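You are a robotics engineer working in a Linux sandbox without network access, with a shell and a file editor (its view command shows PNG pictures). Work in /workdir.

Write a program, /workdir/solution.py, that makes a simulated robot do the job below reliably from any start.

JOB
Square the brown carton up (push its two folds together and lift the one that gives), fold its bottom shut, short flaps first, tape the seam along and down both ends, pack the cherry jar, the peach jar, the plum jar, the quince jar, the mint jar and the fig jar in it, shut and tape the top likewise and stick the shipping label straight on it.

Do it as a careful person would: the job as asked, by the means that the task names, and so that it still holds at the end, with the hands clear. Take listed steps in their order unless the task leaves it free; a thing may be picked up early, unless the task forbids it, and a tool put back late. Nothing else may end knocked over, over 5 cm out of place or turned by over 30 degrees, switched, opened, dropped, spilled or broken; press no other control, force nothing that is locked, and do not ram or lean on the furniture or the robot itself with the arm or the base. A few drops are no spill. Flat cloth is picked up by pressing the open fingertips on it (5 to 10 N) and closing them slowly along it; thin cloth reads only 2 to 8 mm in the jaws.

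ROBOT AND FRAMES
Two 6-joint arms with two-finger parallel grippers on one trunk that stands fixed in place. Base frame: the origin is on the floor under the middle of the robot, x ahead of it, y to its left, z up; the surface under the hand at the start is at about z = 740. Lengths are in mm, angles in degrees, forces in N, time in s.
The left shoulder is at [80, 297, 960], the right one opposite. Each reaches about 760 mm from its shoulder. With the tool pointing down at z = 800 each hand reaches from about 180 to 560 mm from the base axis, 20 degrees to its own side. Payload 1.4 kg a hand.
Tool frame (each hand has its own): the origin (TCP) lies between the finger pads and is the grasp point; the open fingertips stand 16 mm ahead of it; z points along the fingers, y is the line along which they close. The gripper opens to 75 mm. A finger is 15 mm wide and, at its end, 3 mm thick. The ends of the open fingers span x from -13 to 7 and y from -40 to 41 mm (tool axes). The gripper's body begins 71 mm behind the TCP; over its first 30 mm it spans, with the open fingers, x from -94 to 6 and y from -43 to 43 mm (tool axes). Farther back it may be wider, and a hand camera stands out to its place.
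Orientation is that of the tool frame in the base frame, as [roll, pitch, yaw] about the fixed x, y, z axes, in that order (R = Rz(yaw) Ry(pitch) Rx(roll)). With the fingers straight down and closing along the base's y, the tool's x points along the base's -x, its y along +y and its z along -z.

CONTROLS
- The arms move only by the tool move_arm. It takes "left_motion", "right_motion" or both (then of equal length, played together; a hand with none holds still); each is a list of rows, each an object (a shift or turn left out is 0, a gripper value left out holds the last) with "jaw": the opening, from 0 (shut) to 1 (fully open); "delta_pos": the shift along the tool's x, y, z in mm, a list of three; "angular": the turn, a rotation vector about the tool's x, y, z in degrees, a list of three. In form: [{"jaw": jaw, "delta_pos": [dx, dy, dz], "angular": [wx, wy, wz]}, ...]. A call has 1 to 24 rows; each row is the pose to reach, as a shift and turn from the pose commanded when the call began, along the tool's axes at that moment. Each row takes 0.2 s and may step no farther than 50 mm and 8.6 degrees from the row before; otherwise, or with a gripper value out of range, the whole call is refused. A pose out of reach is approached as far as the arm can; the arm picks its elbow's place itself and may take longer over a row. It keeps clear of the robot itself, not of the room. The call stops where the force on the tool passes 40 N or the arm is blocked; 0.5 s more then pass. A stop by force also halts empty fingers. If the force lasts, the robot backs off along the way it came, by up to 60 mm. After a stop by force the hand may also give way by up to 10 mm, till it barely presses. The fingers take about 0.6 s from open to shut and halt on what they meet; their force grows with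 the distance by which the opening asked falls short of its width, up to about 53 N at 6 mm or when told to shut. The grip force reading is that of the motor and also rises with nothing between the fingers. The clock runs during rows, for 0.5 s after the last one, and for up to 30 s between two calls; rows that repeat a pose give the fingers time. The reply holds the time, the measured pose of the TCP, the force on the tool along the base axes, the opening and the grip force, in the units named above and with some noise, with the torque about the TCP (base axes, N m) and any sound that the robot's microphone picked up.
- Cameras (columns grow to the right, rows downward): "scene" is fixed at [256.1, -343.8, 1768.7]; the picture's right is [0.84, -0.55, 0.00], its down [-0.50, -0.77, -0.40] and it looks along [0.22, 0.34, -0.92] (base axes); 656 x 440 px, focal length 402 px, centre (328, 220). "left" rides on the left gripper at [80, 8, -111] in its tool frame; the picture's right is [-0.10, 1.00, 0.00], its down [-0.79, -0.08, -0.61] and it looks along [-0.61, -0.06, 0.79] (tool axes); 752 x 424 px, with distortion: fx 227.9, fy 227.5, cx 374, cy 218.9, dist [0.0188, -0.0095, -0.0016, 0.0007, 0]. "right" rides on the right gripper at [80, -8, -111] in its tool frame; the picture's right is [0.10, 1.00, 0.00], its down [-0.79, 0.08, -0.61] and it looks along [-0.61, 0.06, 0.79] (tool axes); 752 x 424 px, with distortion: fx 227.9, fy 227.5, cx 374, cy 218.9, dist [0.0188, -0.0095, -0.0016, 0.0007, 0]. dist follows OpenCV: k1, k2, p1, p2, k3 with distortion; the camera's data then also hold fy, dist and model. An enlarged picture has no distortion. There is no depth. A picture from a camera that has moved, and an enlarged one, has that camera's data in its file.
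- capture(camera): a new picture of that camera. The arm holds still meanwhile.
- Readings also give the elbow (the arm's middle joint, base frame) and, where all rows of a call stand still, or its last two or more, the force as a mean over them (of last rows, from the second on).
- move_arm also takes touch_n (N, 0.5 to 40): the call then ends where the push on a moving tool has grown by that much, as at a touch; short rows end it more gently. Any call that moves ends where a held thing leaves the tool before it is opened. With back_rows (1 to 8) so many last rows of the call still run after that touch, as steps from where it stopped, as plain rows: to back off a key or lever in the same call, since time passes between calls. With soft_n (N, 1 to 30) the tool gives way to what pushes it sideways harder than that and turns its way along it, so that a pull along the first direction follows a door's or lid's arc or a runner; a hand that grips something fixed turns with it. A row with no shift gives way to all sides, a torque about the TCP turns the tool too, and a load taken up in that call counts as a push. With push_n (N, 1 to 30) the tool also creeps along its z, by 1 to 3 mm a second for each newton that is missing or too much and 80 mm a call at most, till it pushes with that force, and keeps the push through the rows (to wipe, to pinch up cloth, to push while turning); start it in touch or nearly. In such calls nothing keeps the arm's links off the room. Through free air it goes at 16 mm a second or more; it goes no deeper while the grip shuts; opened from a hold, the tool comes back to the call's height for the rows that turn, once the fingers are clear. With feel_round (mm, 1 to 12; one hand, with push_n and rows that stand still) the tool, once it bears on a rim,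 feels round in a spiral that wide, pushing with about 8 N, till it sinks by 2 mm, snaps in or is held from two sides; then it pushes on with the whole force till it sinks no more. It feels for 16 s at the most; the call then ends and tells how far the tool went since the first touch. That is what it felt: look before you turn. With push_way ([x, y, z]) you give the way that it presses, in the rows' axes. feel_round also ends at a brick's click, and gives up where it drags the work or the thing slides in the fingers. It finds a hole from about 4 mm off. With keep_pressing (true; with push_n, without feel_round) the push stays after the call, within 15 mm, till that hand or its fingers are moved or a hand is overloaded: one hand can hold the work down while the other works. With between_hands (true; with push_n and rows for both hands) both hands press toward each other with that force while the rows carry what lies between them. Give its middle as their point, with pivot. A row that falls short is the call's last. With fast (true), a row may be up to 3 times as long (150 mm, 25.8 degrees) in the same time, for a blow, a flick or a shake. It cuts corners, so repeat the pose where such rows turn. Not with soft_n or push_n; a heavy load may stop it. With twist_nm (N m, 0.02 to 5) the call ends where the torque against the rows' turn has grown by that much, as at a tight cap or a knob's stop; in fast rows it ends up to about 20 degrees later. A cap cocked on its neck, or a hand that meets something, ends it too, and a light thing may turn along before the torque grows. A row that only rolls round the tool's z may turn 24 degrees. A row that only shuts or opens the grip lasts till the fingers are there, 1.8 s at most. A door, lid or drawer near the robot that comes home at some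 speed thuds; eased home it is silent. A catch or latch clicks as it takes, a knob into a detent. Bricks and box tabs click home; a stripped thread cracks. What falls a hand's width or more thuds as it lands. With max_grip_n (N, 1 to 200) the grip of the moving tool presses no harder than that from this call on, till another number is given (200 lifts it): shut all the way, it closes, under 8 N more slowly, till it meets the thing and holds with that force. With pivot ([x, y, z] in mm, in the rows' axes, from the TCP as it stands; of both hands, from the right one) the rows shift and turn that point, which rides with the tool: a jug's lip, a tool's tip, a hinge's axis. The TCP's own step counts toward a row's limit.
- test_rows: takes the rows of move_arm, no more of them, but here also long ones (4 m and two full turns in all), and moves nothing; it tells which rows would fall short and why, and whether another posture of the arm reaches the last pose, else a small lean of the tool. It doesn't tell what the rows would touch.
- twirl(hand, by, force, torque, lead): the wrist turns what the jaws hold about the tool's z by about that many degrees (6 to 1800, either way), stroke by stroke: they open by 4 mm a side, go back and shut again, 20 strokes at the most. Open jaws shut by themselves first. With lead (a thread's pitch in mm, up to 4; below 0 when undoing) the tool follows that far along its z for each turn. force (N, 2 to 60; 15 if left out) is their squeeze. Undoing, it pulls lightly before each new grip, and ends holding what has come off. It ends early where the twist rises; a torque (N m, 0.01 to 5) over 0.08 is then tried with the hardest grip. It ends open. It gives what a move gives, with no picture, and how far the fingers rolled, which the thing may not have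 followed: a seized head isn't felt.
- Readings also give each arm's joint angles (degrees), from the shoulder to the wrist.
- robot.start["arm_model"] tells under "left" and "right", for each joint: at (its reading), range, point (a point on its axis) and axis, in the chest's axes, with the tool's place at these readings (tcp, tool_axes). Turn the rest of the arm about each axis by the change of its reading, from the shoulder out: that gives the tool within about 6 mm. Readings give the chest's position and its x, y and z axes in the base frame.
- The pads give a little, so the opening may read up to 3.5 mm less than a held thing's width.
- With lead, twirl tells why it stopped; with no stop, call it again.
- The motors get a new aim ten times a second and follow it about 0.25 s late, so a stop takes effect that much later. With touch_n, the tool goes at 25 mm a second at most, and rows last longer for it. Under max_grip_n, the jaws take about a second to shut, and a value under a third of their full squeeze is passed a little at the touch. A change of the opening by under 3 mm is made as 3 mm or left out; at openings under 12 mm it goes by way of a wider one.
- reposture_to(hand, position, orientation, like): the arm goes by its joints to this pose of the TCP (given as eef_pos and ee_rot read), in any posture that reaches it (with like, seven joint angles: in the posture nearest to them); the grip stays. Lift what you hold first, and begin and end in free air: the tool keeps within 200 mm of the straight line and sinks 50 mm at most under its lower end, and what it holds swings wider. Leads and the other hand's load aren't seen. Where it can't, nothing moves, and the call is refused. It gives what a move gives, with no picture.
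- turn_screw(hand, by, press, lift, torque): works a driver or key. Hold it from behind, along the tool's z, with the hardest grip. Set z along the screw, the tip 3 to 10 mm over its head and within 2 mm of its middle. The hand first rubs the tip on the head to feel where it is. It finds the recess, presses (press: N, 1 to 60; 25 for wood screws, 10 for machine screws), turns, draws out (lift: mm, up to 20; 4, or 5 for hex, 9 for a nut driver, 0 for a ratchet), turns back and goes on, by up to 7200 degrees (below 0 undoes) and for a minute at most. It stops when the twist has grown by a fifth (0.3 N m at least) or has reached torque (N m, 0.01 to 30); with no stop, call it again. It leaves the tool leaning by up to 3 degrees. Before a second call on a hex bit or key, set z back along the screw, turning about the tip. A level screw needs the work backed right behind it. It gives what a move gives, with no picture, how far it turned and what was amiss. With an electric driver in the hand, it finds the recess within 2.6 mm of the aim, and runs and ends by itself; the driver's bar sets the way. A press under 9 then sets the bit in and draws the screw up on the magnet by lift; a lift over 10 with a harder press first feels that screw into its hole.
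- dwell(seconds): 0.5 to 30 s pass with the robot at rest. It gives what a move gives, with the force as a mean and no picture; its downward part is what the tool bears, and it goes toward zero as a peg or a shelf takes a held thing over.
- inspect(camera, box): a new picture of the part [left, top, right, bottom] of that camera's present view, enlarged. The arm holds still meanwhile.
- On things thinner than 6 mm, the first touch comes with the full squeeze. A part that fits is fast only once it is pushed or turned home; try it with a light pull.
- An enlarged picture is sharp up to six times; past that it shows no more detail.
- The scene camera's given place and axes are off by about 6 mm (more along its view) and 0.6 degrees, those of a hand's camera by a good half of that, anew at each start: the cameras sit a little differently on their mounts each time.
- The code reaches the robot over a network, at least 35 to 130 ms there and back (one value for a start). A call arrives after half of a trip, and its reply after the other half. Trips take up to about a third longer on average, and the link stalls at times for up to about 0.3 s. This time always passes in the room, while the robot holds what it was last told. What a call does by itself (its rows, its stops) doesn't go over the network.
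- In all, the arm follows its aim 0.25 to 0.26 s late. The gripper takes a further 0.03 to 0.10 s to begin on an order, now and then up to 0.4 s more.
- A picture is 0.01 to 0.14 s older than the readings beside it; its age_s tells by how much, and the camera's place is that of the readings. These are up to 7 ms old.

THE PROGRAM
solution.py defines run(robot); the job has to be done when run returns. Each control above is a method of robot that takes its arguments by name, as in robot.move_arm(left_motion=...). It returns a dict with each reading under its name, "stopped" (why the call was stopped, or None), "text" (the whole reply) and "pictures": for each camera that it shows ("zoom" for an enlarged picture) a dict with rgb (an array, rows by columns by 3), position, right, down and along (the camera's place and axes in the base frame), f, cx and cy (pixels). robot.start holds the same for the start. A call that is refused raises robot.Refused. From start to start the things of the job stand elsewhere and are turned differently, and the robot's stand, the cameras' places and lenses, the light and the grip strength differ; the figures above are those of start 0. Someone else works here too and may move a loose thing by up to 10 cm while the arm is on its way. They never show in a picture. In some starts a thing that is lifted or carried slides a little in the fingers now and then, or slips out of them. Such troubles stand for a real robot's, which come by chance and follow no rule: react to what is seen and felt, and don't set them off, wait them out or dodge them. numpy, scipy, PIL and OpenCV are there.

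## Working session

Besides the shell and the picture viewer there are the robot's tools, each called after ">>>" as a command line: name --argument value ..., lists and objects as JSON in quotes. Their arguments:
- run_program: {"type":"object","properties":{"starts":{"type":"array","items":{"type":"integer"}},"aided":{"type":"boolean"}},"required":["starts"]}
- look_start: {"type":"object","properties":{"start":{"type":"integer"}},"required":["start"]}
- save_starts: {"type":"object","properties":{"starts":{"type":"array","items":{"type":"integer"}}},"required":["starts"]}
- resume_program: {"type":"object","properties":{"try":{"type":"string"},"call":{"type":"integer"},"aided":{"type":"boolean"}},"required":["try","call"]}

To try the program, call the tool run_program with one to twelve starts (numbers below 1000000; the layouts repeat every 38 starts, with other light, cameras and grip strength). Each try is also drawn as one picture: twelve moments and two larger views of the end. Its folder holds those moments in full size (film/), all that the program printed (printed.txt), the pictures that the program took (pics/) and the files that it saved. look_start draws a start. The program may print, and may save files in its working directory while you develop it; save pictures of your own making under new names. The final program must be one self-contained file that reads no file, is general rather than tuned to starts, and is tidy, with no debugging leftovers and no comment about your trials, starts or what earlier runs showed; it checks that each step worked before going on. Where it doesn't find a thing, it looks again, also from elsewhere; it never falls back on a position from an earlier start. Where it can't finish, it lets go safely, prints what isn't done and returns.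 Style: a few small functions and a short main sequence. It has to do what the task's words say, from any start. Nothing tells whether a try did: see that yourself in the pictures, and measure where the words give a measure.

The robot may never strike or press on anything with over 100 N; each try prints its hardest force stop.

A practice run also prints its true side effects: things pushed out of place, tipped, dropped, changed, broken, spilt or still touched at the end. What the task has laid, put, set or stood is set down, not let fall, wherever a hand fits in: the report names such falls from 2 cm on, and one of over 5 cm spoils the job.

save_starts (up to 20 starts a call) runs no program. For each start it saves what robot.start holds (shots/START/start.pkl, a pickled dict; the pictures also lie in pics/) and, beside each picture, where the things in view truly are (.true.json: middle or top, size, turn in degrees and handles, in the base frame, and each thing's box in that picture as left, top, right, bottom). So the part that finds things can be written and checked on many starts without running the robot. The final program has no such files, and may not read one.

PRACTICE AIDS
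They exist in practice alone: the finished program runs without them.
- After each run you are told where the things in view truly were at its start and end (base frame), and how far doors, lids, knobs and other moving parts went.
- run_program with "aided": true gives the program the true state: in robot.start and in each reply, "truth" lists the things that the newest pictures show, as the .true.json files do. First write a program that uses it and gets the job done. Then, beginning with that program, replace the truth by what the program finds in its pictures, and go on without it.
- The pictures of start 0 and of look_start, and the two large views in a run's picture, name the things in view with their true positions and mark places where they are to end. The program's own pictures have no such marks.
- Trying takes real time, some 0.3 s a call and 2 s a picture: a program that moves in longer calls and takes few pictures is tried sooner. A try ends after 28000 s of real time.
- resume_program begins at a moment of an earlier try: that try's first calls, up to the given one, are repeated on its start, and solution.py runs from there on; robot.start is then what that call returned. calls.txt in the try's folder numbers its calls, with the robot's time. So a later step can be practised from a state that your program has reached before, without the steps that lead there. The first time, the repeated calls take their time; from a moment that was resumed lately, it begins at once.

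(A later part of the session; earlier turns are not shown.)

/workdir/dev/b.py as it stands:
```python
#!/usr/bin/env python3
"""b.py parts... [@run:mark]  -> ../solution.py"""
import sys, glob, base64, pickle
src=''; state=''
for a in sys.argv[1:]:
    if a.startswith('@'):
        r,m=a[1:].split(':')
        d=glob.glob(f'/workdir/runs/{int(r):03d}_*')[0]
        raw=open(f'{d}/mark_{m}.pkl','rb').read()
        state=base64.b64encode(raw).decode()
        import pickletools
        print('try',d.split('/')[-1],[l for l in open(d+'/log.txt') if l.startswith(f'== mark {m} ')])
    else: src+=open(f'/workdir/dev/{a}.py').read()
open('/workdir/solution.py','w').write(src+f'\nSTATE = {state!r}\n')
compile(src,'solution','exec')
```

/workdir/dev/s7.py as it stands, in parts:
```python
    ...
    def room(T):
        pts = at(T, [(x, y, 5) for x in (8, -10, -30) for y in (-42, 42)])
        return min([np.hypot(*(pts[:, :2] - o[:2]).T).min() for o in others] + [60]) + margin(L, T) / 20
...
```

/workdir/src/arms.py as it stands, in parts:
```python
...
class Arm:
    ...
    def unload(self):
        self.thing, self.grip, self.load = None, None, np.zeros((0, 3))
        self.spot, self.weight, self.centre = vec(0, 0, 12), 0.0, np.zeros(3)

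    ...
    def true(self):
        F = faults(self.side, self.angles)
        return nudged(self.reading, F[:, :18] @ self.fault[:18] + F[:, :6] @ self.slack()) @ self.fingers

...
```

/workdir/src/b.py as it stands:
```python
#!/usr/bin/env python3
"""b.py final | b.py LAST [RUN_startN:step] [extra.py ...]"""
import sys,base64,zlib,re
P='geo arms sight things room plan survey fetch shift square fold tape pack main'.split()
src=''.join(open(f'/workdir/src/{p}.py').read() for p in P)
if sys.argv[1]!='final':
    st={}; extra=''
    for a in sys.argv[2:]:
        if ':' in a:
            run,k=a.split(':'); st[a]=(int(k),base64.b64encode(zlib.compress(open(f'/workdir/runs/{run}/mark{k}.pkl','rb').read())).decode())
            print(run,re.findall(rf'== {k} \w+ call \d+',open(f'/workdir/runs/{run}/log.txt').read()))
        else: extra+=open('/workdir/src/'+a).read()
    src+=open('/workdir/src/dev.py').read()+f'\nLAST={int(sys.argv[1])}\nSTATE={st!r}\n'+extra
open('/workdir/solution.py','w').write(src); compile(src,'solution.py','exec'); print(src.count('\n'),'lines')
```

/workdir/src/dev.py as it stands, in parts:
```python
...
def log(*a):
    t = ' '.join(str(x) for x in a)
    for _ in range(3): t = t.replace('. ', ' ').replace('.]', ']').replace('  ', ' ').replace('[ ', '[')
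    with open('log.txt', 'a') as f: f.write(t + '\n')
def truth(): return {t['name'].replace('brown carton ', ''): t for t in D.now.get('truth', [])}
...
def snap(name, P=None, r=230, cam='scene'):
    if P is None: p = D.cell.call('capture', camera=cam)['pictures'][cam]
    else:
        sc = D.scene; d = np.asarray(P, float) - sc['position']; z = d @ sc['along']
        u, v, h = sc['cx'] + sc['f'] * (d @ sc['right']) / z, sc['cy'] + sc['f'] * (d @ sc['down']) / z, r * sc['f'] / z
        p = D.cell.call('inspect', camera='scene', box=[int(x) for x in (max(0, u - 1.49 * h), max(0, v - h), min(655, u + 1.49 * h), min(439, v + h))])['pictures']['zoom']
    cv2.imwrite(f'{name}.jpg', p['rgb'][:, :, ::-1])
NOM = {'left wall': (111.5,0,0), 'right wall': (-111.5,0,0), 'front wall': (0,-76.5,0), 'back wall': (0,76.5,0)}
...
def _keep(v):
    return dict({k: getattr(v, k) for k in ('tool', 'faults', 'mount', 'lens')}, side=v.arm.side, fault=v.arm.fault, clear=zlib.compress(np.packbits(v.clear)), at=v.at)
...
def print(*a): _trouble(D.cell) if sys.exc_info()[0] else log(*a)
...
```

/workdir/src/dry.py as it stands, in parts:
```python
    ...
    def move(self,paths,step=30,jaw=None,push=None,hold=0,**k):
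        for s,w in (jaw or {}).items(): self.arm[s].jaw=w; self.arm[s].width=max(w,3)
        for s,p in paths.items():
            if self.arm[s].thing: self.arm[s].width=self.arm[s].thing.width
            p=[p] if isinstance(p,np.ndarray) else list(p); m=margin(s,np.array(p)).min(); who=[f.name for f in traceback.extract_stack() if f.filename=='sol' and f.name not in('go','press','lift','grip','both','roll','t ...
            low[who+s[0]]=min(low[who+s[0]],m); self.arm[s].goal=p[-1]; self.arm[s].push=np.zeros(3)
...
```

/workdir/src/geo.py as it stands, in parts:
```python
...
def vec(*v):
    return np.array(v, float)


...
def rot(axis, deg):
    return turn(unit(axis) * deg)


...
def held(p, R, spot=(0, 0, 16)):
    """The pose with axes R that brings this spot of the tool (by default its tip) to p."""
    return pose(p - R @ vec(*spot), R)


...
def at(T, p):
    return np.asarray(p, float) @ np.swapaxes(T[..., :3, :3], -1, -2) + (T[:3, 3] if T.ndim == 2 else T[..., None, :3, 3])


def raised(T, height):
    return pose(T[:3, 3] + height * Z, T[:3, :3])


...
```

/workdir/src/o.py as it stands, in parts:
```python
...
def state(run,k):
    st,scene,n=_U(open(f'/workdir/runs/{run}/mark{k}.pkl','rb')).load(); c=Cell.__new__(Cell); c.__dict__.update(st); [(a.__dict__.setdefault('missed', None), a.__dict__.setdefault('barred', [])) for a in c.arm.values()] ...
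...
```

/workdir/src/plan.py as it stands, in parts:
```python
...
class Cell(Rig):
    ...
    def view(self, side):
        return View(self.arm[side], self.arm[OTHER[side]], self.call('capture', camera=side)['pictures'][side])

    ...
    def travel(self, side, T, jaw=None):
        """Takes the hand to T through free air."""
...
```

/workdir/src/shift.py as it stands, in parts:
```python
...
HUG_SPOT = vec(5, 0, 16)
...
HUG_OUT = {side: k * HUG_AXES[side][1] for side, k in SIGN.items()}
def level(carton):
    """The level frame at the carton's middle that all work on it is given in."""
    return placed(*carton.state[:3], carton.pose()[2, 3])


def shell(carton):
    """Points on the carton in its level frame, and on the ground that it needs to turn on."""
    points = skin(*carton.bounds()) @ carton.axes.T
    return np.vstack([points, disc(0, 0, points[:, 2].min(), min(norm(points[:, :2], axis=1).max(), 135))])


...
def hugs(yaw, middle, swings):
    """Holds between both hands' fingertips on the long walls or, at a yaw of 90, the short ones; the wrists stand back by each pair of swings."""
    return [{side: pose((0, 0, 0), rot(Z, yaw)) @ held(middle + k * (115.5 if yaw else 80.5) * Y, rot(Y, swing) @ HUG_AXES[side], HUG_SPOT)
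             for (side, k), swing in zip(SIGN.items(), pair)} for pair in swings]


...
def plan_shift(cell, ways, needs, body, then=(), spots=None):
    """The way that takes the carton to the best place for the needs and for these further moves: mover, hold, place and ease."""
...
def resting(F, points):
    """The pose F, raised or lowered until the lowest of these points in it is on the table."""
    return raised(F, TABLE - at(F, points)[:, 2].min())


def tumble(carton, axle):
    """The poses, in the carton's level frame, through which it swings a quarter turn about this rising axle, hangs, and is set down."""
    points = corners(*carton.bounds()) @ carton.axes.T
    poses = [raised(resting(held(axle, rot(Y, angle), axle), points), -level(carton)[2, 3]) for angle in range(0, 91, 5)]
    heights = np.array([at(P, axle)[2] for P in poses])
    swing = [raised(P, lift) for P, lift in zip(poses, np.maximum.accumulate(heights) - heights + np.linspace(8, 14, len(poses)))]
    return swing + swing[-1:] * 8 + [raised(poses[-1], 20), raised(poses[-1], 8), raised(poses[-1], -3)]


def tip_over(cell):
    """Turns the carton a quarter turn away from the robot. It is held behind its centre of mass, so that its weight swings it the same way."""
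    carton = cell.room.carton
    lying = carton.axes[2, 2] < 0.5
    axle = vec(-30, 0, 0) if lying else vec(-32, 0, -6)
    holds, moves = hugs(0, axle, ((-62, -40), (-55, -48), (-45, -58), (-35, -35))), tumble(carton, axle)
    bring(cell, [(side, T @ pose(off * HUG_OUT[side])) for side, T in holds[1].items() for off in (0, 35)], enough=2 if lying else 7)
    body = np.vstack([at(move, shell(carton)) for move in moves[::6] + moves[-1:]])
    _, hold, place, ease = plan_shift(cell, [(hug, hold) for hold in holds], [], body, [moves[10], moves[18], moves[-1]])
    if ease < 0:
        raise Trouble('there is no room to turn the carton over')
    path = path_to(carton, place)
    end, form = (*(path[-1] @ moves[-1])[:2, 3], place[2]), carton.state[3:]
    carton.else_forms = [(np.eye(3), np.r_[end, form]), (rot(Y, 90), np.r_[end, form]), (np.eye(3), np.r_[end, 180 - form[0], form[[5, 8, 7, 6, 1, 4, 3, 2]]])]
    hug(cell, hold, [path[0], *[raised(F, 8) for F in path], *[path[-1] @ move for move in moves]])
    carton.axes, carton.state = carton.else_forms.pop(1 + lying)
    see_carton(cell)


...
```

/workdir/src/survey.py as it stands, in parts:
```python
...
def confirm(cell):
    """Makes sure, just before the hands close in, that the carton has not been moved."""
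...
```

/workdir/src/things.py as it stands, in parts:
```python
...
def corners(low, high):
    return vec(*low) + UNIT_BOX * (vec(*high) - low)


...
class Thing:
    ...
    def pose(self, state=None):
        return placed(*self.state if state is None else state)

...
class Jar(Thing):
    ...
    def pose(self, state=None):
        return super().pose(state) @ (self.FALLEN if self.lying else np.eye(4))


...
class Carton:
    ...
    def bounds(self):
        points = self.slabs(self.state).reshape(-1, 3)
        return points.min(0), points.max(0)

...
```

```bash
cd /workdir/src && sed -n '/^class Rig/,$p' arms.py; cat w.py
```

```text
class Rig:
    """Both arms, driven by true poses."""

    def __init__(self, robot):
        self.robot, self.heard = robot, ''
        self.arm = {s: Arm(s, robot.start) for s in SIDES}

    def call(self, name, **args):
        reply = getattr(self.robot, name)(**args)
        self.heard += reply['text'].partition('heard:')[2].partition('\n')[0]
        if 'left_eef_pos' in reply:
            for arm in self.arm.values():
                arm.read(reply)
        return reply

    def goal(self, side):
        return self.arm[side].goal

    def settle(self, side):
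        """Makes the commanded pose known again: it is where the hand is."""
        T = self.arm[side].told = self.arm[side].reading
        with suppress(self.robot.Refused):
            self.call('reposture_to', hand=side, position=T[:3, 3].tolist(), orientation=Rotation.from_matrix(T[:3, :3]).as_euler('xyz', degrees=True).tolist())

    def rows(self, paths, pushes, step):
        """Cuts the hands' paths into rows; each holds the hands' goals and the poses to command for them."""
        legs = max(map(len, paths.values()))
        paths = {s: [self.goal(s)] + path + path[-1:] * (legs - len(path)) for s, path in paths.items()}

        def pieces(starts, ends, shift, swing):
            gaps = np.array([gap(starts[s], ends[s]) for s in paths])
            count = int(max(norm(gaps[:, :3], axis=1).max() / shift, norm(gaps[:, 3:], axis=1).max() / swing) - 1e-6) + 1
            return [(k / count, {s: between(starts[s], ends[s], k / count) for s in paths}) for k in range(1, count + 1)]

        last, rows = {s: self.arm[s].told for s in paths}, []
        ramps = {s: np.array([self.arm[s].push @ path[0][:3, :3], pushes[s] @ path[-1][:3, :3]]) for s, path in paths.items()}
        for leg in range(legs):
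            for share, goals in pieces({s: p[leg] for s, p in paths.items()}, {s: p[leg + 1] for s, p in paths.items()}, step, np.clip(step / 5, 4, 7.5)):
                share = (leg + share) / legs
                orders = {s: self.arm[s].order(goals[s], goals[s][:3, :3] @ ((1 - share, share) @ ramps[s])) for s in paths}
                rows += [(goals, part) for _, part in pieces(last, orders, 49, 8.4)]
                last = orders
        return rows

    def move(self, paths, step=30.0, jaw=None, push=None, hold=0, **options):
        """Plays the hands' paths together, step mm a row, ending with these jaw openings and pushes."""
        paths = {s: [path] if isinstance(path, np.ndarray) else list(path) for s, path in paths.items()}
        pushes = {s: np.asarray((push or {}).get(s, self.arm[s].push), float) for s in paths}
        for s, width in (jaw or {}).items():
            self.arm[s].jaw = float(np.clip(width, 0, 75))
        rows = self.rows(paths, pushes, step)
        rows += rows[-1:] * hold
        for first in range(0, len(rows), 24):
            part = rows[first:first + 24]
            motion = {s + '_motion': [{'jaw': self.arm[s].jaw / 75, 'delta_pos': D[:3, 3].tolist(), 'angular': rotvec(D[:3, :3]).tolist()}
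                                      for D in (inv(self.arm[s].told) @ orders[s] for _, orders in part)] for s in paths}
            reply = self.call('move_arm', **motion, **options)
            for s in paths:
                self.arm[s].goal, self.arm[s].told, self.arm[s].push = part[-1][0][s], part[-1][1][s], pushes[s]
            self.check(reply, list(paths))

    def check(self, reply, moved):
        """A stop by force or by a slip is a trouble, and so is a pose that a hand has stayed well short of."""
        blocked = 'blocked' in (reply['stopped'] or '')
        short = [s for s in moved if blocked or f'{s} hand out of reach' in reply['text']]
        misses = [float(mm) + 1.5 * float(deg) for mm, deg in re.findall(r'short by ([\d.]+) mm and ([\d.]+)', reply['text'])]
        misses += [norm(self.arm[s].behind()) for s in short if blocked]
        trouble = not blocked and reply['stopped'] or max(misses, default=0) > 15 and 'a pose was not reached'
        for s in SIDES if trouble else moved if short else ():
            self.settle(s)
        if trouble:
            for arm in self.arm.values():
                arm.barred += [arm.goal] * (arm.side in short)
                arm.relax()
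            raise Trouble(trouble)

    def go(self, side, *path, jaw=None, push=None, **options):
        self.move({side: path or [self.goal(side)]}, jaw=None if jaw is None else {side: jaw}, push=None if push is None else {side: push}, **options)

    def press(self, paths, pushes, step=6):
        """Brings the tools into touch, and only then builds up their pushes."""
        self.move(paths, step)
        self.move({s: [self.goal(s)] * 3 for s in pushes}, push=pushes)

    def touch_down(self, side, T, heights, most=np.inf):
        """Lowers the tool through these heights over T until something bears it. Returns how far above T that is."""
        arm = self.arm[side]
        for height in heights:
            self.go(side, raised(T, height), step=3)
            if arm.behind()[2] < -3.5 or arm.force()[2] < -9 or arm.felt > most:
                break
        return height - arm.behind()[2]

    def lift(self, height, *sides):
        """Takes the tools' pushes off, and only then lifts them."""
        self.move({s: [self.goal(s)] * 2 for s in sides}, push=dict.fromkeys(sides, 0 * Z))
        self.move({s: raised(self.goal(s), height) for s in sides}, step=15)

    def grip(self, side, width, **options):
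        self.go(side, jaw=width, hold=3, **options)
        return self.arm[side].width


def sweep(side, A, B, count=None):
    """A way from A to B on which the joints turn evenly."""
    a, b = joints(side, A), joints(side, B)
    count = count or int(max(np.abs(b - a).max() / 6, norm(gap(A, B)[:3]) / 35, norm(gap(A, B)[3:]) / 6.5)) + 1
    return [chain(side, a + (b - a) * k / count)[2] for k in range(1, count)] + [B]

TRIES=5
_dt = draw_tape
def draw_tape(cell, F):
    D.r = []; _dt(cell, F); log('   tape', *D.r)
_roll = roll
def roll(cell, F, *stops, push=(0, 0), step=6):
    r = _roll(cell, F, *stops, push=push, step=step)
    a=cell.arm[RIGHT]; G=inv(F)@a.true()@inv(a.grip)
    if any(push) and (len(stops) != 2): D.r.append(f"{at(G,ROLLER).round()}P{(F[:3,:3].T@a.force())@unit((push[0],0,push[1])):.0f}r{cell.heard.count('rip')}")
    return r
_lift = Rig.lift
def _l(self, h, *s):
    _lift(self, h, *s)
    if traceback.extract_stack()[-2].name == 'tape_seam':
        snap(f'q{D.n}', vec(*self.room.carton.state[:2],830), 200); z = [v['centre'][2] for k, v in truth().items() if 'wall' in k]
        if np.ptp(z) > 3 or min(abs(max(z) - 861), abs(max(z) - 787.5)) > 3: log('   BOX HANGS', z)
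Rig.lift = _l
_fold = fold
def fold(cell, F, finger, flaps, last, first=-90):
    rec = []; mv = Rig.move
    def m(self, *a, **k):
        mv(self, *a, **k); rec.append([(round(self.arm[s].behind() @ unit(p + 1e-9)), round(norm(p)), round(self.arm[s].force() @ unit(p + 1e-9))) for s, p in k['push'].items()])
    Rig.move = m
    try: _fold(cell, F, finger, flaps, last, first)
    finally:
        Rig.move = mv; r = np.array(rec)
        if len(r): log('   fold', finger.__name__[3:], last, 'n', len(r), *[f'lag{r[:, j, 0].max()}/{r[-1, j, 0]} f{r[-1, j, 1]},{r[-1, j, 2]}' for j in range(r.shape[1])]); open('folds.txt', 'a').write(f'{finger.__name__} {last} {r.transpose(1, 2, 0).tolist()}\n')
_td = Rig.touch_down
def _t(self, side, T, *heights):
    r = _td(self, side, T, *heights); by = traceback.extract_stack()[-2].name
    if by != 'put': log('   touch', by, round(r, 1), 'off', self.arm[side].behind()[2].round(1), 'P', self.arm[side].force()[2].round())
    return r
Rig.touch_down = _t
_ls = label_skew
def label_skew(cell, views):
    r = _ls(cell, views); t = truth().get('shipping label'); F = level(cell.room.carton)
    log('   label skew', r and round(r, 1), D.sup[-1], t and (at(inv(F), t['centre']).round(), {k: v for k, v in t.items() if k not in ('centre', 'name', 'box')}), cell.room.carton.state[2].round()); return 0
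_ct = check_tape
def check_tape(cell):
    _ct(cell); carton = cell.room.carton; F = level(carton)
    options = [[gaze(at(F, vec(113.5, 0, 20)), carton.state[2] + 120, dip, -45, 200)] for dip in (45, 30)]
    best, ease = cell.easiest(RIGHT, options, enough=8)
    if ease > 2 and FAR:
        with suppress(Trouble): cell.travel(RIGHT, options[best][0]); snap(f'far{D.n}', cam='right')
        cell.rest(RIGHT)
FAR = 1
```

```bash
cd /workdir/src && ./e <<'E'
fn('shift.py','tumble','''def tumble(carton, axle, turn):
    """The poses, in the carton's level frame, through which it swings by turn about this rising axle, hangs, and is pressed down onto its next face."""
    points = corners(*carton.bounds()) @ carton.axes.T
    poses = [raised(resting(held(axle, rot(Y, angle), axle), points), -level(carton)[2, 3]) for angle in range(0, 91, 5)]
    heights = np.array([at(P, axle)[2] for P in poses])
    swing = [raised(P, lift) for P, lift in zip(poses, np.maximum.accumulate(heights) - heights + np.linspace(8, 14, len(poses)))][:turn // 5 + 1]
    down = raised(swing[-1], heights[-1] - at(swing[-1], axle)[2])
    return swing + swing[-1:] * 8 + [raised(down, 20), raised(down, 8), raised(down, -3)]
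''')
sub('shift.py','''    """Turns the carton a quarter turn away from the robot. It is held behind its centre of mass, so that its weight swings it the same way."""''',
'''    """Turns the carton a quarter turn away from the robot. It is held behind its centre of mass, so that its weight swings it the same way.
    The swing onto its end stops short: set down past upright, it would rock back toward the table's edge."""''')
sub('shift.py','''    axle = vec(-30, 0, 0) if lying else vec(-32, 0, -6)
''','''    axle, turn = (vec(-30, 0, 0), 90) if lying else (vec(-32, 0, -6), 80)
''')
sub('shift.py','tumble(carton, axle)\n    bring','tumble(carton, axle, turn)\n    bring')
E
sed -n '/^def tumble/,$p' shift.py
cat > t91.py <<'E'
TRIES=5
def tilt(tag):
    snap(f't{D.n}', vec(*D.cell.room.carton.state[:2], 850), 220); t = truth()
    if 'brown carton' in t: t['front wall'] = t['brown carton']
    ks = [k for k in NOM if k in t]
    if len(ks) < 3: return log('   tilt', tag, '?')
    a = np.array([NOM[k] for k in ks], float); b = np.array([t[k]['pivot' if 'flap' in k else 'centre'] for k in ks])
    Rm = Rotation.align_vectors(b - b.mean(0), a - a.mean(0))[0].as_matrix(); p = b.mean(0) - Rm @ a.mean(0)
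    tips = np.mean([at(A.true(), HUG_SPOT) for A in D.cell.arm.values()], 0)
    log(f'   [{D.n}] tilt', tag, round(np.degrees(np.arctan2(-Rm[0, 2], -Rm[2, 2])) % 360), 'at', p.round(), 'tips', (Rm.T @ (tips - p)).round(), 'ltf', t.get('left top flap', {}).get('now'))
_hug = hug
def hug(cell, hold, path):
    if len(path) < 20: return _hug(cell, hold, path)
    def both(places, off=0, force=0, **options):
        cell.move({side: [F @ T @ pose(off * HUG_OUT[side]) for F in places] for side, T in hold.items()},
                  push={side: -force * (places[-1] @ T)[:3, :3] @ HUG_OUT[side] for side, T in hold.items()}, **options)
    for side, T in hold.items():
        cell.travel(side, path[0] @ T @ pose(35 * HUG_OUT[side]), jaw=0)
        cell.arm[side].spot = HUG_SPOT
    confirm(cell)
    both(path[:1], 3, step=10)
    both(path[:1] * 4, force=15)
    both(path[:-3], force=15, step=15); tilt('hang')
    vs = [cell.view(s) for s in SIDES]; pickle.dump(dict(n=D.n, views=[_keep(v) for v in vs], F=path[-4], axes=cell.room.carton.axes, state=cell.room.carton.state), open('hang.pkl', 'ab'))
    both(path[-3:], force=15, step=15); tilt('down')
    both(path[-1:] * 4)
    both(path[-1:], 35, step=10); tilt('free')
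    for arm in cell.arm.values():
        arm.unload()
E
./b.py final && (OMP_NUM_THREADS=1 OPENBLAS_NUM_THREADS=1 timeout 200 python3 - <<'E'
from o import *
for run in ('122_start63','122_start66','109_start1'):
    cell=state(run,7); c=cell.room.carton; c.else_forms=[]; cell.room.kept=cell.room.kept or []
    c.state[:3]={'122_start63':(442,-2,-8),'122_start66':(483,-39,-13),'109_start1':(477,-30,-13)}[run]
    for turn in (90,80):
        axle=vec(-32,0,-6); holds, moves = hugs(0, axle, ((-62, -40), (-55, -48), (-45, -58), (-35, -35))), tumble(c, axle, turn)
        body = np.vstack([at(move, shell(c)) for move in moves[::6] + moves[-1:]])
        _, hold, place, ease = plan_shift(cell, [(hug, hold) for hold in holds], [], body, [moves[10], moves[18], moves[-1]])
        print(run,turn,place,round(ease,1),len(moves),[round(at(level(c)@m,axle)[2]) for m in moves[-5:]])
E
); ./b.py 7 t91.py
```

```text
def tumble(carton, axle, turn):
    """The poses, in the carton's level frame, through which it swings by turn about this rising axle, hangs, and is pressed down onto its next face."""
    points = corners(*carton.bounds()) @ carton.axes.T
    poses = [raised(resting(held(axle, rot(Y, angle), axle), points), -level(carton)[2, 3]) for angle in range(0, 91, 5)]
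    heights = np.array([at(P, axle)[2] for P in poses])
    swing = [raised(P, lift) for P, lift in zip(poses, np.maximum.accumulate(heights) - heights + np.linspace(8, 14, len(poses)))][:turn // 5 + 1]
    down = raised(swing[-1], heights[-1] - at(swing[-1], axle)[2])
    return swing + swing[-1:] * 8 + [raised(down, 20), raised(down, 8), raised(down, -3)]


def tip_over(cell):
    """Turns the carton a quarter turn away from the robot. It is held behind its centre of mass, so that its weight swings it the same way.
    The swing onto its end stops short: set down past upright, it would rock back toward the table's edge."""
    carton = cell.room.carton
    lying = carton.axes[2, 2] < 0.5
    axle, turn = (vec(-30, 0, 0), 90) if lying else (vec(-32, 0, -6), 80)
    holds, moves = hugs(0, axle, ((-62, -40), (-55, -48), (-45, -58), (-35, -35))), tumble(carton, axle, turn)
    bring(cell, [(side, T @ pose(off * HUG_OUT[side])) for side, T in holds[1].items() for off in (0, 35)], enough=2 if lying else 7)
    body = np.vstack([at(move, shell(carton)) for move in moves[::6] + moves[-1:]])
    _, hold, place, ease = plan_shift(cell, [(hug, hold) for hold in holds], [], body, [moves[10], moves[18], moves[-1]])
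    if ease < 0:
        raise Trouble('there is no room to turn the carton over')
    path = path_to(carton, place)
    end, form = (*(path[-1] @ moves[-1])[:2, 3], place[2]), carton.state[3:]
    carton.else_forms = [(np.eye(3), np.r_[end, form]), (rot(Y, 90), np.r_[end, form]), (np.eye(3), np.r_[end, 180 - form[0], form[[5, 8, 7, 6, 1, 4, 3, 2]]])]
    hug(cell, hold, [path[0], *[raised(F, 8) for F in path], *[path[-1] @ move for move in moves]])
    carton.axes, carton.state = carton.else_forms.pop(1 + lying)
    see_carton(cell)


def turn_over(cell):
    for _ in range(4):
        if cell.room.carton.state[8] < 45:
            tip_over(cell)
    if cell.room.carton.state[8] < 45:
        raise Trouble('the carton does not turn over')
2225 lines
122_start63 90 [400.  20.  -5.] 9.7 30 [941, 941, 907, 895, 884]
122_start63 80 [425.    0.   -7.5] 15.6 28 [940, 940, 907, 895, 884]
122_start66 90 [395.    0.   -2.5] 9.0 30 [942, 942, 908, 896, 885]
122_start66 80 [425.  -10.   -7.5] 15.6 28 [941, 941, 908, 896, 885]
109_start1 90 [430.  30.   0.] 1.7 30 [942, 942, 908, 896, 885]
109_start1 80 [445.  30.   0.] 11.3 28 [941, 941, 908, 896, 885]
2379 lines
```

>>> run_program --starts '[91,66,74,42,25,54,77,19,36,22,73,68]' --aided true

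```text
start 91: the program ran to its end; ended at 821 s after 420 calls; force stops 0; side effects: none; picture: runs/130_start91/film.png
truly, at the start (base frame, mm): brown carton middle [404.0, 42.0, 742.0], turned -84.0 degrees; cherry jar middle [593.0, 381.0, 770.0], turned 110.0 degrees; brown carton inside top [365.0, 38.0, 818.0], turned -84.0 degrees; peach jar middle [570.0, 285.0, 770.0], turned -22.0 degrees; plum jar middle [393.0, 305.0, 770.0], turned -81.0 degrees; quince jar middle [348.0, 219.0, 770.0], turned 65.0 degrees; mint jar middle [695.0, 333.0, 770.0], turned 49.0 degrees; fig jar middle [499.0, 450.0, 770.0], turned 166.0 degrees; shipping label middle [567.0, -471.0, 815.0], turned -93.0 degrees; brown carton front bottom flap middle [321.0, 34.0, 742.0], turned to 0.0 degrees (shut 90.0, open 0.0); brown carton left bottom flap middle [321.0, 69.0, 748.0], turned to 0.0 degrees (shut 90.0, open 0.0); brown carton back bottom flap middle [336.0, -115.0, 751.0], turned to 0.0 degrees (shut 90.0, open 0.0); brown carton left wall middle [400.0, 77.0, 748.0], turned to 2.0 degrees (shut 90.0, open 0.0); brown carton back wall middle [419.0, -107.0, 751.0], turned to 178.0 degrees (shut 90.0, open 0.0); brown carton left top flap middle [480.0, 85.0, 748.0], turned to 0.0 degrees (shut 90.0, open 0.0); brown carton front top flap middle [487.0, 51.0, 742.0], turned to 0.0 degrees (shut 90.0, open 0.0)
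truly, at the end (base frame, mm): brown carton middle [388.0, 112.0, 787.0], turned -2.0 degrees; cherry jar middle [409.0, 549.0, 770.0], turned -133.0 degrees; brown carton inside top [386.0, 35.0, 748.0], turned -2.0 degrees; peach jar middle [422.0, 475.0, 770.0], turned -54.0 degrees; plum jar middle [345.0, 432.0, 770.0], turned 20.0 degrees; quince jar middle [342.0, 597.0, 770.0], turned -156.0 degrees; mint jar middle [343.0, 495.0, 770.0], turned 138.0 degrees; fig jar middle [472.0, 410.0, 770.0], turned 164.0 degrees; shipping label middle [567.0, -471.0, 815.0], turned -93.0 degrees; brown carton front top flap middle [388.0, 112.0, 871.0], turned to -0.2 degrees (shut 90.0, open 0.0); brown carton left top flap middle [277.0, 38.0, 867.0], turned to 0.0 degrees (shut 90.0, open 0.0); brown carton back top flap middle [389.0, -41.0, 871.0], turned to 0.8 degrees (shut 90.0, open 0.0); brown carton left wall middle [277.0, 38.0, 787.0], turned to 87.9 degrees (shut 90.0, open 0.0); brown carton back wall middle [389.0, -42.0, 788.0], turned to 92.1 degrees (shut 90.0, open 0.0); brown carton right top flap middle [500.0, 32.0, 867.0], turned to 0.5 degrees (shut 90.0, open 0.0); brown carton left bottom flap middle [315.0, 38.0, 746.0], turned to 89.9 degrees (shut 90.0, open 0.0)
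truly, parts that move: brown carton front bottom flap turns from 90 (shut) to 0 (open) degrees: 0 at the start, 0 to 90.4 on the way, 90.2 at the end; brown carton left bottom flap turns from 90 (shut) to 0 (open) degrees: 0 at the start, 0 to 151.6 on the way, 89.9 at the end; brown carton back bottom flap turns from 90 (shut) to 0 (open) degrees: 0 at the start, -42.3 to 90.4 on the way, 90 at the end; brown carton left wall turns from 90 (shut) to 0 (open) degrees: 2 at the start, 2 to 135 on the way, 87.9 at the end; brown carton back wall turns from 90 (shut) to 0 (open) degrees: 178 at the start, 45 to 178 on the way, 92.1 at the end; brown carton left top flap turns from 90 (shut) to 0 (open) degrees: 0 at the start, -1.2 to 0.4 on the way, 0 at the end; brown carton front top flap turns from 90 (shut) to 0 (open) degrees: 0 at the start, -3.3 to 3.5 on the way, -0.2 at the end; brown carton back top flap turns from 90 (shut) to 0 (open) degrees: 0 at the start, -4.1 to 2.2 on the way, 0.8 at the end

start 66: the program ran to its end; ended at 756 s after 385 calls; force stops 0; side effects: none; picture: runs/130_start66/film.png
truly, at the start (base frame, mm): brown carton middle [439.0, 106.0, 742.0], turned -118.0 degrees; cherry jar middle [356.0, 303.0, 770.0], turned 52.0 degrees; brown carton inside top [404.0, 125.0, 818.0], turned -118.0 degrees; peach jar middle [244.0, 355.0, 770.0], turned -13.0 degrees; plum jar middle [563.0, 283.0, 770.0], turned 104.0 degrees; quince jar middle [273.0, 512.0, 770.0], turned -132.0 degrees; mint jar middle [406.0, 484.0, 770.0], turned -65.0 degrees; fig jar middle [489.0, 384.0, 770.0], turned 35.0 degrees; shipping label middle [609.0, -395.0, 815.0], turned -94.0 degrees; brown carton back bottom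 flap middle [294.0, 14.0, 751.0], turned to 0.0 degrees (shut 90.0, open 0.0); brown carton right bottom flap middle [281.0, -18.0, 744.0], turned to -0.0 degrees (shut 90.0, open 0.0); brown carton back wall middle [368.0, -25.0, 751.0], turned to 178.0 degrees (shut 90.0, open 0.0); brown carton front bottom flap middle [365.0, 146.0, 742.0], turned to 0.0 degrees (shut 90.0, open 0.0); brown carton left bottom flap middle [386.0, 175.0, 748.0], turned to 0.0 degrees (shut 90.0, open 0.0); brown carton back top flap middle [441.0, -65.0, 751.0], turned to 0.0 degrees (shut 90.0, open 0.0); brown carton left wall middle [456.0, 137.0, 748.0], turned to 2.0 degrees (shut 90.0, open 0.0)
truly, at the end (base frame, mm): brown carton middle [383.0, 109.0, 787.0], turned 4.0 degrees; cherry jar middle [306.0, 599.0, 770.0], turned 92.0 degrees; brown carton inside top [388.0, 33.0, 748.0], turned 4.0 degrees; peach jar middle [244.0, 355.0, 770.0], turned -13.0 degrees; plum jar middle [390.0, 574.0, 770.0], turned -107.0 degrees; quince jar middle [273.0, 512.0, 770.0], turned -132.0 degrees; mint jar middle [406.0, 484.0, 770.0], turned -65.0 degrees; fig jar middle [489.0, 384.0, 770.0], turned 35.0 degrees; shipping label middle [609.0, -395.0, 815.0], turned -94.0 degrees; brown carton front top flap middle [383.0, 109.0, 871.0], turned to -0.3 degrees (shut 90.0, open 0.0); brown carton left top flap middle [279.0, 26.0, 867.0], turned to 0.2 degrees (shut 90.0, open 0.0); brown carton back top flap middle [398.0, -44.0, 871.0], turned to 0.4 degrees (shut 90.0, open 0.0); brown carton left wall middle [279.0, 26.0, 787.0], turned to 88.0 degrees (shut 90.0, open 0.0); brown carton back wall middle [398.0, -44.0, 787.0], turned to 92.0 degrees (shut 90.0, open 0.0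); brown carton right top flap middle [502.0, 40.0, 867.0], turned to 0.3 degrees (shut 90.0, open 0.0); brown carton front bottom flap middle [385.0, 71.0, 742.0], turned to 90.2 degrees (shut 90.0, open 0.0)
truly, parts that move: brown carton back bottom flap turns from 90 (shut) to 0 (open) degrees: 0 at the start, -41.7 to 90.4 on the way, 90 at the end; brown carton right bottom flap turns from 90 (shut) to 0 (open) degrees: -0 at the start, -0 to 153.7 on the way, 90 at the end; brown carton back wall turns from 90 (shut) to 0 (open) degrees: 178 at the start, 45 to 178 on the way, 92 at the end; brown carton front bottom flap turns from 90 (shut) to 0 (open) degrees: 0 at the start, -0.4 to 90.4 on the way, 90.2 at the end; brown carton left bottom flap turns from 90 (shut) to 0 (open) degrees: 0 at the start, 0 to 151.3 on the way, 89.9 at the end; brown carton back top flap turns from 90 (shut) to 0 (open) degrees: 0 at the start, -5.8 to 1.4 on the way, 0.4 at the end; brown carton left wall turns from 90 (shut) to 0 (open) degrees: 2 at the start, 2 to 135 on the way, 88 at the end; brown carton left top flap turns from 90 (shut) to 0 (open) degrees: 0 at the start, -1.3 to 0.2 on the way, 0.2 at the end

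start 74: the program ran to its end; ended at 737 s after 366 calls; force stops 0; side effects: none; picture: runs/130_start74/film.png
truly, at the start (base frame, mm): brown carton middle [398.0, 173.0, 742.0], turned -108.0 degrees; cherry jar middle [312.0, 432.0, 770.0], turned -76.0 degrees; brown carton inside top [361.0, 186.0, 818.0], turned -108.0 degrees; peach jar middle [661.0, 442.0, 770.0], turned -49.0 degrees; plum jar middle [404.0, 337.0, 770.0], turned 84.0 degrees; quince jar middle [419.0, 505.0, 770.0], turned 121.0 degrees; mint jar middle [488.0, 421.0, 770.0], turned 19.0 degrees; fig jar middle [568.0, 334.0, 770.0], turned 135.0 degrees; shipping label middle [473.0, -397.0, 815.0], turned -57.0 degrees; brown carton back bottom flap middle [271.0, 58.0, 751.0], turned to 0.0 degrees (shut 90.0, open 0.0); brown carton back wall middle [351.0, 31.0, 751.0], turned to 178.0 degrees (shut 90.0, open 0.0); brown carton back top flap middle [430.0, 5.0, 751.0], turned to 0.0 degrees (shut 90.0, open 0.0); brown carton front bottom flap middle [319.0, 200.0, 742.0], turned to 0.0 degrees (shut 90.0, open 0.0); brown carton left bottom flap middle [333.0, 232.0, 748.0], turned to 0.0 degrees (shut 90.0, open 0.0); brown carton left wall middle [409.0, 207.0, 748.0], turned to 2.0 degrees (shut 90.0, open 0.0); brown carton front top flap middle [478.0, 147.0, 742.0], turned to 0.0 degrees (shut 90.0, open 0.0)
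truly, at the end (base frame, mm): brown carton middle [396.0, 103.0, 787.0], turned -4.0 degrees; cherry jar middle [312.0, 432.0, 770.0], turned -76.0 degrees; brown carton inside top [390.0, 26.0, 748.0], turned -4.0 degrees; peach jar middle [334.0, 553.0, 770.0], turned -72.0 degrees; plum jar middle [404.0, 337.0, 770.0], turned 84.0 degrees; quince jar middle [419.0, 505.0, 770.0], turned 121.0 degrees; mint jar middle [488.0, 421.0, 770.0], turned 19.0 degrees; fig jar middle [402.0, 574.0, 770.0], turned 94.0 degrees; shipping label middle [473.0, -397.0, 815.0], turned -57.0 degrees; brown carton front top flap middle [396.0, 103.0, 871.0], turned to -0.1 degrees (shut 90.0, open 0.0); brown carton left top flap middle [282.0, 34.0, 867.0], turned to 1.2 degrees (shut 90.0, open 0.0); brown carton back top flap middle [390.0, -51.0, 871.0], turned to -0.1 degrees (shut 90.0, open 0.0); brown carton left wall middle [281.0, 34.0, 788.0], turned to 87.7 degrees (shut 90.0, open 0.0); brown carton back wall middle [390.0, -51.0, 788.0], turned to 92.3 degrees (shut 90.0, open 0.0); brown carton right top flap middle [505.0, 18.0, 867.0], turned to -0.4 degrees (shut 90.0, open 0.0); brown carton left bottom flap middle [320.0, 33.0, 746.0], turned to 89.9 degrees (shut 90.0, open 0.0)
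truly, parts that move: brown carton back bottom flap turns from 90 (shut) to 0 (open) degrees: 0 at the start, -41.2 to 90.4 on the way, 89.9 at the end; brown carton back wall turns from 90 (shut) to 0 (open) degrees: 178 at the start, 45 to 178 on the way, 92.3 at the end; brown carton back top flap turns from 90 (shut) to 0 (open) degrees: 0 at the start, -3.9 to 3.5 on the way, -0.1 at the end; brown carton front bottom flap turns from 90 (shut) to 0 (open) degrees: 0 at the start, 0 to 90.4 on the way, 90.2 at the end; brown carton left bottom flap turns from 90 (shut) to 0 (open) degrees: 0 at the start, 0 to 152.4 on the way, 89.9 at the end; brown carton left wall turns from 90 (shut) to 0 (open) degrees: 2 at the start, 2 to 135 on the way, 87.7 at the end; brown carton front top flap turns from 90 (shut) to 0 (open) degrees: 0 at the start, -3.2 to 3.7 on the way, -0.1 at the end; brown carton left top flap turns from 90 (shut) to 0 (open) degrees: 0 at the start, -1.1 to 1.2 on the way, 1.2 at the end

start 42: the program ran to its end; ended at 840 s after 407 calls; force stops 0; side effects: none; picture: runs/130_start42/film.png
truly, at the start (base frame, mm): brown carton middle [436.0, 45.0, 742.0], turned -55.0 degrees; cherry jar middle [490.0, 330.0, 770.0], turned -144.0 degrees; brown carton inside top [403.0, 22.0, 818.0], turned -55.0 degrees; peach jar middle [540.0, 233.0, 770.0], turned 13.0 degrees; plum jar middle [691.0, 268.0, 770.0], turned 31.0 degrees; quince jar middle [385.0, 285.0, 770.0], turned -116.0 degrees; mint jar middle [656.0, 369.0, 770.0], turned 45.0 degrees; fig jar middle [555.0, 477.0, 770.0], turned 37.0 degrees; shipping label middle [576.0, -488.0, 815.0], turned -86.0 degrees; brown carton left bottom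 flap middle [350.0, 28.0, 748.0], turned to 0.0 degrees (shut 90.0, open 0.0); brown carton front bottom flap middle [367.0, -3.0, 742.0], turned to 0.0 degrees (shut 90.0, open 0.0); brown carton left wall middle [416.0, 73.0, 748.0], turned to 2.0 degrees (shut 90.0, open 0.0); brown carton back bottom flap middle [452.0, -126.0, 751.0], turned to 0.0 degrees (shut 90.0, open 0.0); brown carton left top flap middle [482.0, 119.0, 748.0], turned to 0.0 degrees (shut 90.0, open 0.0); brown carton back wall middle [521.0, -79.0, 751.0], turned to 178.0 degrees (shut 90.0, open 0.0); brown carton front top flap middle [505.0, 92.0, 742.0], turned to 0.0 degrees (shut 90.0, open 0.0)
truly, at the end (base frame, mm): brown carton middle [367.0, 104.0, 787.0], turned -1.0 degrees; cherry jar middle [490.0, 330.0, 770.0], turned -144.0 degrees; brown carton inside top [365.0, 28.0, 748.0], turned -1.0 degrees; peach jar middle [458.0, 471.0, 770.0], turned -164.0 degrees; plum jar middle [342.0, 507.0, 770.0], turned 109.0 degrees; quince jar middle [385.0, 452.0, 770.0], turned -118.0 degrees; mint jar middle [407.0, 544.0, 770.0], turned 52.0 degrees; fig jar middle [348.0, 592.0, 770.0], turned 47.0 degrees; shipping label middle [576.0, -488.0, 815.0], turned -86.0 degrees; brown carton front top flap middle [367.0, 105.0, 871.0], turned to -0.7 degrees (shut 90.0, open 0.0); brown carton left top flap middle [256.0, 30.0, 868.0], turned to 0.6 degrees (shut 90.0, open 0.0); brown carton back top flap middle [368.0, -48.0, 872.0], turned to 1.1 degrees (shut 90.0, open 0.0); brown carton left wall middle [255.0, 30.0, 788.0], turned to 88.4 degrees (shut 90.0, open 0.0); brown carton right top flap middle [479.0, 26.0, 868.0], turned to 0.1 degrees (shut 90.0, open 0.0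); brown carton back wall middle [368.0, -49.0, 788.0], turned to 91.6 degrees (shut 90.0, open 0.0); brown carton front bottom flap middle [366.0, 66.0, 742.0], turned to 90.2 degrees (shut 90.0, open 0.0)
truly, parts that move: brown carton left bottom flap turns from 90 (shut) to 0 (open) degrees: 0 at the start, 0 to 148.1 on the way, 89.9 at the end; brown carton front bottom flap turns from 90 (shut) to 0 (open) degrees: 0 at the start, 0 to 90.4 on the way, 90.2 at the end; brown carton left wall turns from 90 (shut) to 0 (open) degrees: 2 at the start, 2 to 135 on the way, 88.4 at the end; brown carton back bottom flap turns from 90 (shut) to 0 (open) degrees: 0 at the start, -42.8 to 90.4 on the way, 89.8 at the end; brown carton left top flap turns from 90 (shut) to 0 (open) degrees: 0 at the start, -0.2 to 0.7 on the way, 0.6 at the end; brown carton back wall turns from 90 (shut) to 0 (open) degrees: 178 at the start, 45 to 178 on the way, 91.6 at the end; brown carton front top flap turns from 90 (shut) to 0 (open) degrees: 0 at the start, -2.9 to 1 on the way, -0.7 at the end; brown carton right bottom flap turns from 90 (shut) to 0 (open) degrees: -0 at the start, -0 to 150.1 on the way, 89.9 at the end

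start 25: the program ran to its end; ended at 815 s after 429 calls; force stops 0; side effects: none; picture: runs/130_start25/film.png
truly, at the start (base frame, mm): cherry jar middle [388.0, 403.0, 770.0], turned 76.0 degrees; brown carton inside top [411.0, 26.0, 818.0], turned -91.0 degrees; peach jar middle [706.0, 317.0, 770.0], turned -146.0 degrees; plum jar middle [603.0, 286.0, 770.0], turned -134.0 degrees; quince jar middle [481.0, 329.0, 770.0], turned 60.0 degrees; mint jar middle [501.0, 202.0, 770.0], turned 89.0 degrees; fig jar middle [418.0, 209.0, 770.0], turned 74.0 degrees; shipping label middle [494.0, -496.0, 815.0], turned -86.0 degrees; brown carton back bottom flap middle [363.0, -122.0, 751.0], turned to 0.0 degrees (shut 90.0, open 0.0); brown carton front bottom flap middle [366.0, 27.0, 742.0], turned to 0.0 degrees (shut 90.0, open 0.0); brown carton left bottom flap middle [371.0, 62.0, 748.0], turned to 0.0 degrees (shut 90.0, open 0.0); brown carton back wall middle [447.0, -124.0, 751.0], turned to 178.0 degrees (shut 90.0, open 0.0); brown carton left wall middle [451.0, 61.0, 748.0], turned to 2.0 degrees (shut 90.0, open 0.0); brown carton back top flap middle [531.0, -126.0, 751.0], turned to 0.0 degrees (shut 90.0, open 0.0); brown carton front top flap middle [534.0, 24.0, 742.0], turned to 0.0 degrees (shut 90.0, open 0.0); brown carton left top flap middle [531.0, 59.0, 748.0], turned to 0.0 degrees (shut 90.0, open 0.0)
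truly, at the end (base frame, mm): brown carton middle [397.0, 110.0, 787.0], turned -3.0 degrees; cherry jar middle [388.0, 403.0, 770.0], turned 76.0 degrees; brown carton inside top [394.0, 34.0, 748.0], turned -3.0 degrees; peach jar middle [409.0, 544.0, 770.0], turned -71.0 degrees; plum jar middle [332.0, 544.0, 770.0], turned -134.0 degrees; quince jar middle [481.0, 329.0, 770.0], turned 60.0 degrees; mint jar middle [459.0, 472.0, 770.0], turned -156.0 degrees; fig jar middle [351.0, 472.0, 770.0], turned -162.0 degrees; shipping label middle [494.0, -496.0, 815.0], turned -86.0 degrees; brown carton front top flap middle [397.0, 111.0, 871.0], turned to -0.6 degrees (shut 90.0, open 0.0); brown carton left top flap middle [284.0, 39.0, 867.0], turned to 1.0 degrees (shut 90.0, open 0.0); brown carton back top flap middle [394.0, -43.0, 871.0], turned to 0.8 degrees (shut 90.0, open 0.0); brown carton left wall middle [284.0, 39.0, 787.0], turned to 88.5 degrees (shut 90.0, open 0.0); brown carton back wall middle [394.0, -43.0, 787.0], turned to 91.5 degrees (shut 90.0, open 0.0); brown carton right top flap middle [507.0, 28.0, 867.0], turned to 0.4 degrees (shut 90.0, open 0.0); brown carton left bottom flap middle [322.0, 38.0, 746.0], turned to 90.0 degrees (shut 90.0, open 0.0)
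truly, parts that move: brown carton back bottom flap turns from 90 (shut) to 0 (open) degrees: 0 at the start, -42.4 to 90.6 on the way, 90 at the end; brown carton front bottom flap turns from 90 (shut) to 0 (open) degrees: 0 at the start, 0 to 90.5 on the way, 90.3 at the end; brown carton left bottom flap turns from 90 (shut) to 0 (open) degrees: 0 at the start, 0 to 149.5 on the way, 90 at the end; brown carton back wall turns from 90 (shut) to 0 (open) degrees: 178 at the start, 45 to 178 on the way, 91.5 at the end; brown carton left wall turns from 90 (shut) to 0 (open) degrees: 2 at the start, 2 to 135 on the way, 88.5 at the end; brown carton back top flap turns from 90 (shut) to 0 (open) degrees: 0 at the start, -4.6 to 2.1 on the way, 0.8 at the end; brown carton front top flap turns from 90 (shut) to 0 (open) degrees: 0 at the start, -4.1 to 2.3 on the way, -0.6 at the end; brown carton left top flap turns from 90 (shut) to 0 (open) degrees: 0 at the start, -0.7 to 1 on the way, 1 at the end

start 54: the program ran to its end; ended at 865 s after 436 calls; force stops 0; side effects: none; picture: runs/130_start54/film.png
truly, at the start (base frame, mm): brown carton middle [460.0, 21.0, 742.0], turned -96.0 degrees; cherry jar middle [511.0, 303.0, 770.0], turned -140.0 degrees; brown carton inside top [421.0, 25.0, 818.0], turned -96.0 degrees; peach jar middle [561.0, 182.0, 770.0], turned 13.0 degrees; plum jar middle [716.0, 39.0, 770.0], turned 118.0 degrees; quince jar middle [619.0, 299.0, 770.0], turned -37.0 degrees; mint jar middle [698.0, 206.0, 770.0], turned 126.0 degrees; fig jar middle [468.0, 186.0, 770.0], turned 0.0 degrees; shipping label middle [751.0, -509.0, 815.0], turned -107.0 degrees; brown carton back bottom flap middle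 [362.0, -120.0, 751.0], turned to 0.0 degrees (shut 90.0, open 0.0); brown carton front bottom flap middle [377.0, 29.0, 742.0], turned to 0.0 degrees (shut 90.0, open 0.0); brown carton left bottom flap middle [384.0, 64.0, 748.0], turned to 0.0 degrees (shut 90.0, open 0.0); brown carton back wall middle [446.0, -128.0, 751.0], turned to 178.0 degrees (shut 90.0, open 0.0); brown carton left wall middle [464.0, 56.0, 748.0], turned to 2.0 degrees (shut 90.0, open 0.0); brown carton back top flap middle [529.0, -136.0, 751.0], turned to 0.0 degrees (shut 90.0, open 0.0); brown carton front top flap middle [544.0, 13.0, 742.0], turned to 0.0 degrees (shut 90.0, open 0.0)
truly, at the end (base frame, mm): brown carton middle [414.0, 118.0, 787.0], turned 1.0 degrees; cherry jar middle [387.0, 417.0, 770.0], turned -43.0 degrees; brown carton inside top [415.0, 41.0, 748.0], turned 1.0 degrees; peach jar middle [416.0, 555.0, 770.0], turned -136.0 degrees; plum jar middle [441.0, 348.0, 770.0], turned -154.0 degrees; quince jar middle [371.0, 488.0, 770.0], turned 40.0 degrees; mint jar middle [466.0, 481.0, 770.0], turned 178.0 degrees; fig jar middle [479.0, 403.0, 770.0], turned 109.0 degrees; shipping label middle [751.0, -509.0, 815.0], turned -107.0 degrees; brown carton front top flap middle [414.0, 118.0, 871.0], turned to 0.5 degrees (shut 90.0, open 0.0); brown carton left top flap middle [306.0, 39.0, 868.0], turned to 0.1 degrees (shut 90.0, open 0.0); brown carton back top flap middle [423.0, -36.0, 872.0], turned to 0.0 degrees (shut 90.0, open 0.0); brown carton left wall middle [306.0, 39.0, 788.0], turned to 87.4 degrees (shut 90.0, open 0.0); brown carton back wall middle [423.0, -36.0, 788.0], turned to 92.6 degrees (shut 90.0, open 0.0); brown carton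 right top flap middle [530.0, 43.0, 868.0], turned to 0.4 degrees (shut 90.0, open 0.0); brown carton left bottom flap middle [345.0, 41.0, 746.0], turned to 89.9 degrees (shut 90.0, open 0.0)
truly, parts that move: brown carton back bottom flap turns from 90 (shut) to 0 (open) degrees: 0 at the start, -40.5 to 90.4 on the way, 89.9 at the end; brown carton front bottom flap turns from 90 (shut) to 0 (open) degrees: 0 at the start, 0 to 90.4 on the way, 90.2 at the end; brown carton left bottom flap turns from 90 (shut) to 0 (open) degrees: 0 at the start, 0 to 150.7 on the way, 89.9 at the end; brown carton back wall turns from 90 (shut) to 0 (open) degrees: 178 at the start, 45 to 178 on the way, 92.6 at the end; brown carton left wall turns from 90 (shut) to 0 (open) degrees: 2 at the start, 2 to 135 on the way, 87.4 at the end; brown carton back top flap turns from 90 (shut) to 0 (open) degrees: 0 at the start, -6.3 to 2 on the way, 0 at the end; brown carton front top flap turns from 90 (shut) to 0 (open) degrees: 0 at the start, -0.7 to 1.1 on the way, 0.5 at the end; brown carton right bottom flap turns from 90 (shut) to 0 (open) degrees: -0 at the start, -0.1 to 149 on the way, 89.9 at the end

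start 77: the program ran to its end; ended at 843 s after 419 calls; force stops 0; side effects: none; picture: runs/130_start77/film.png
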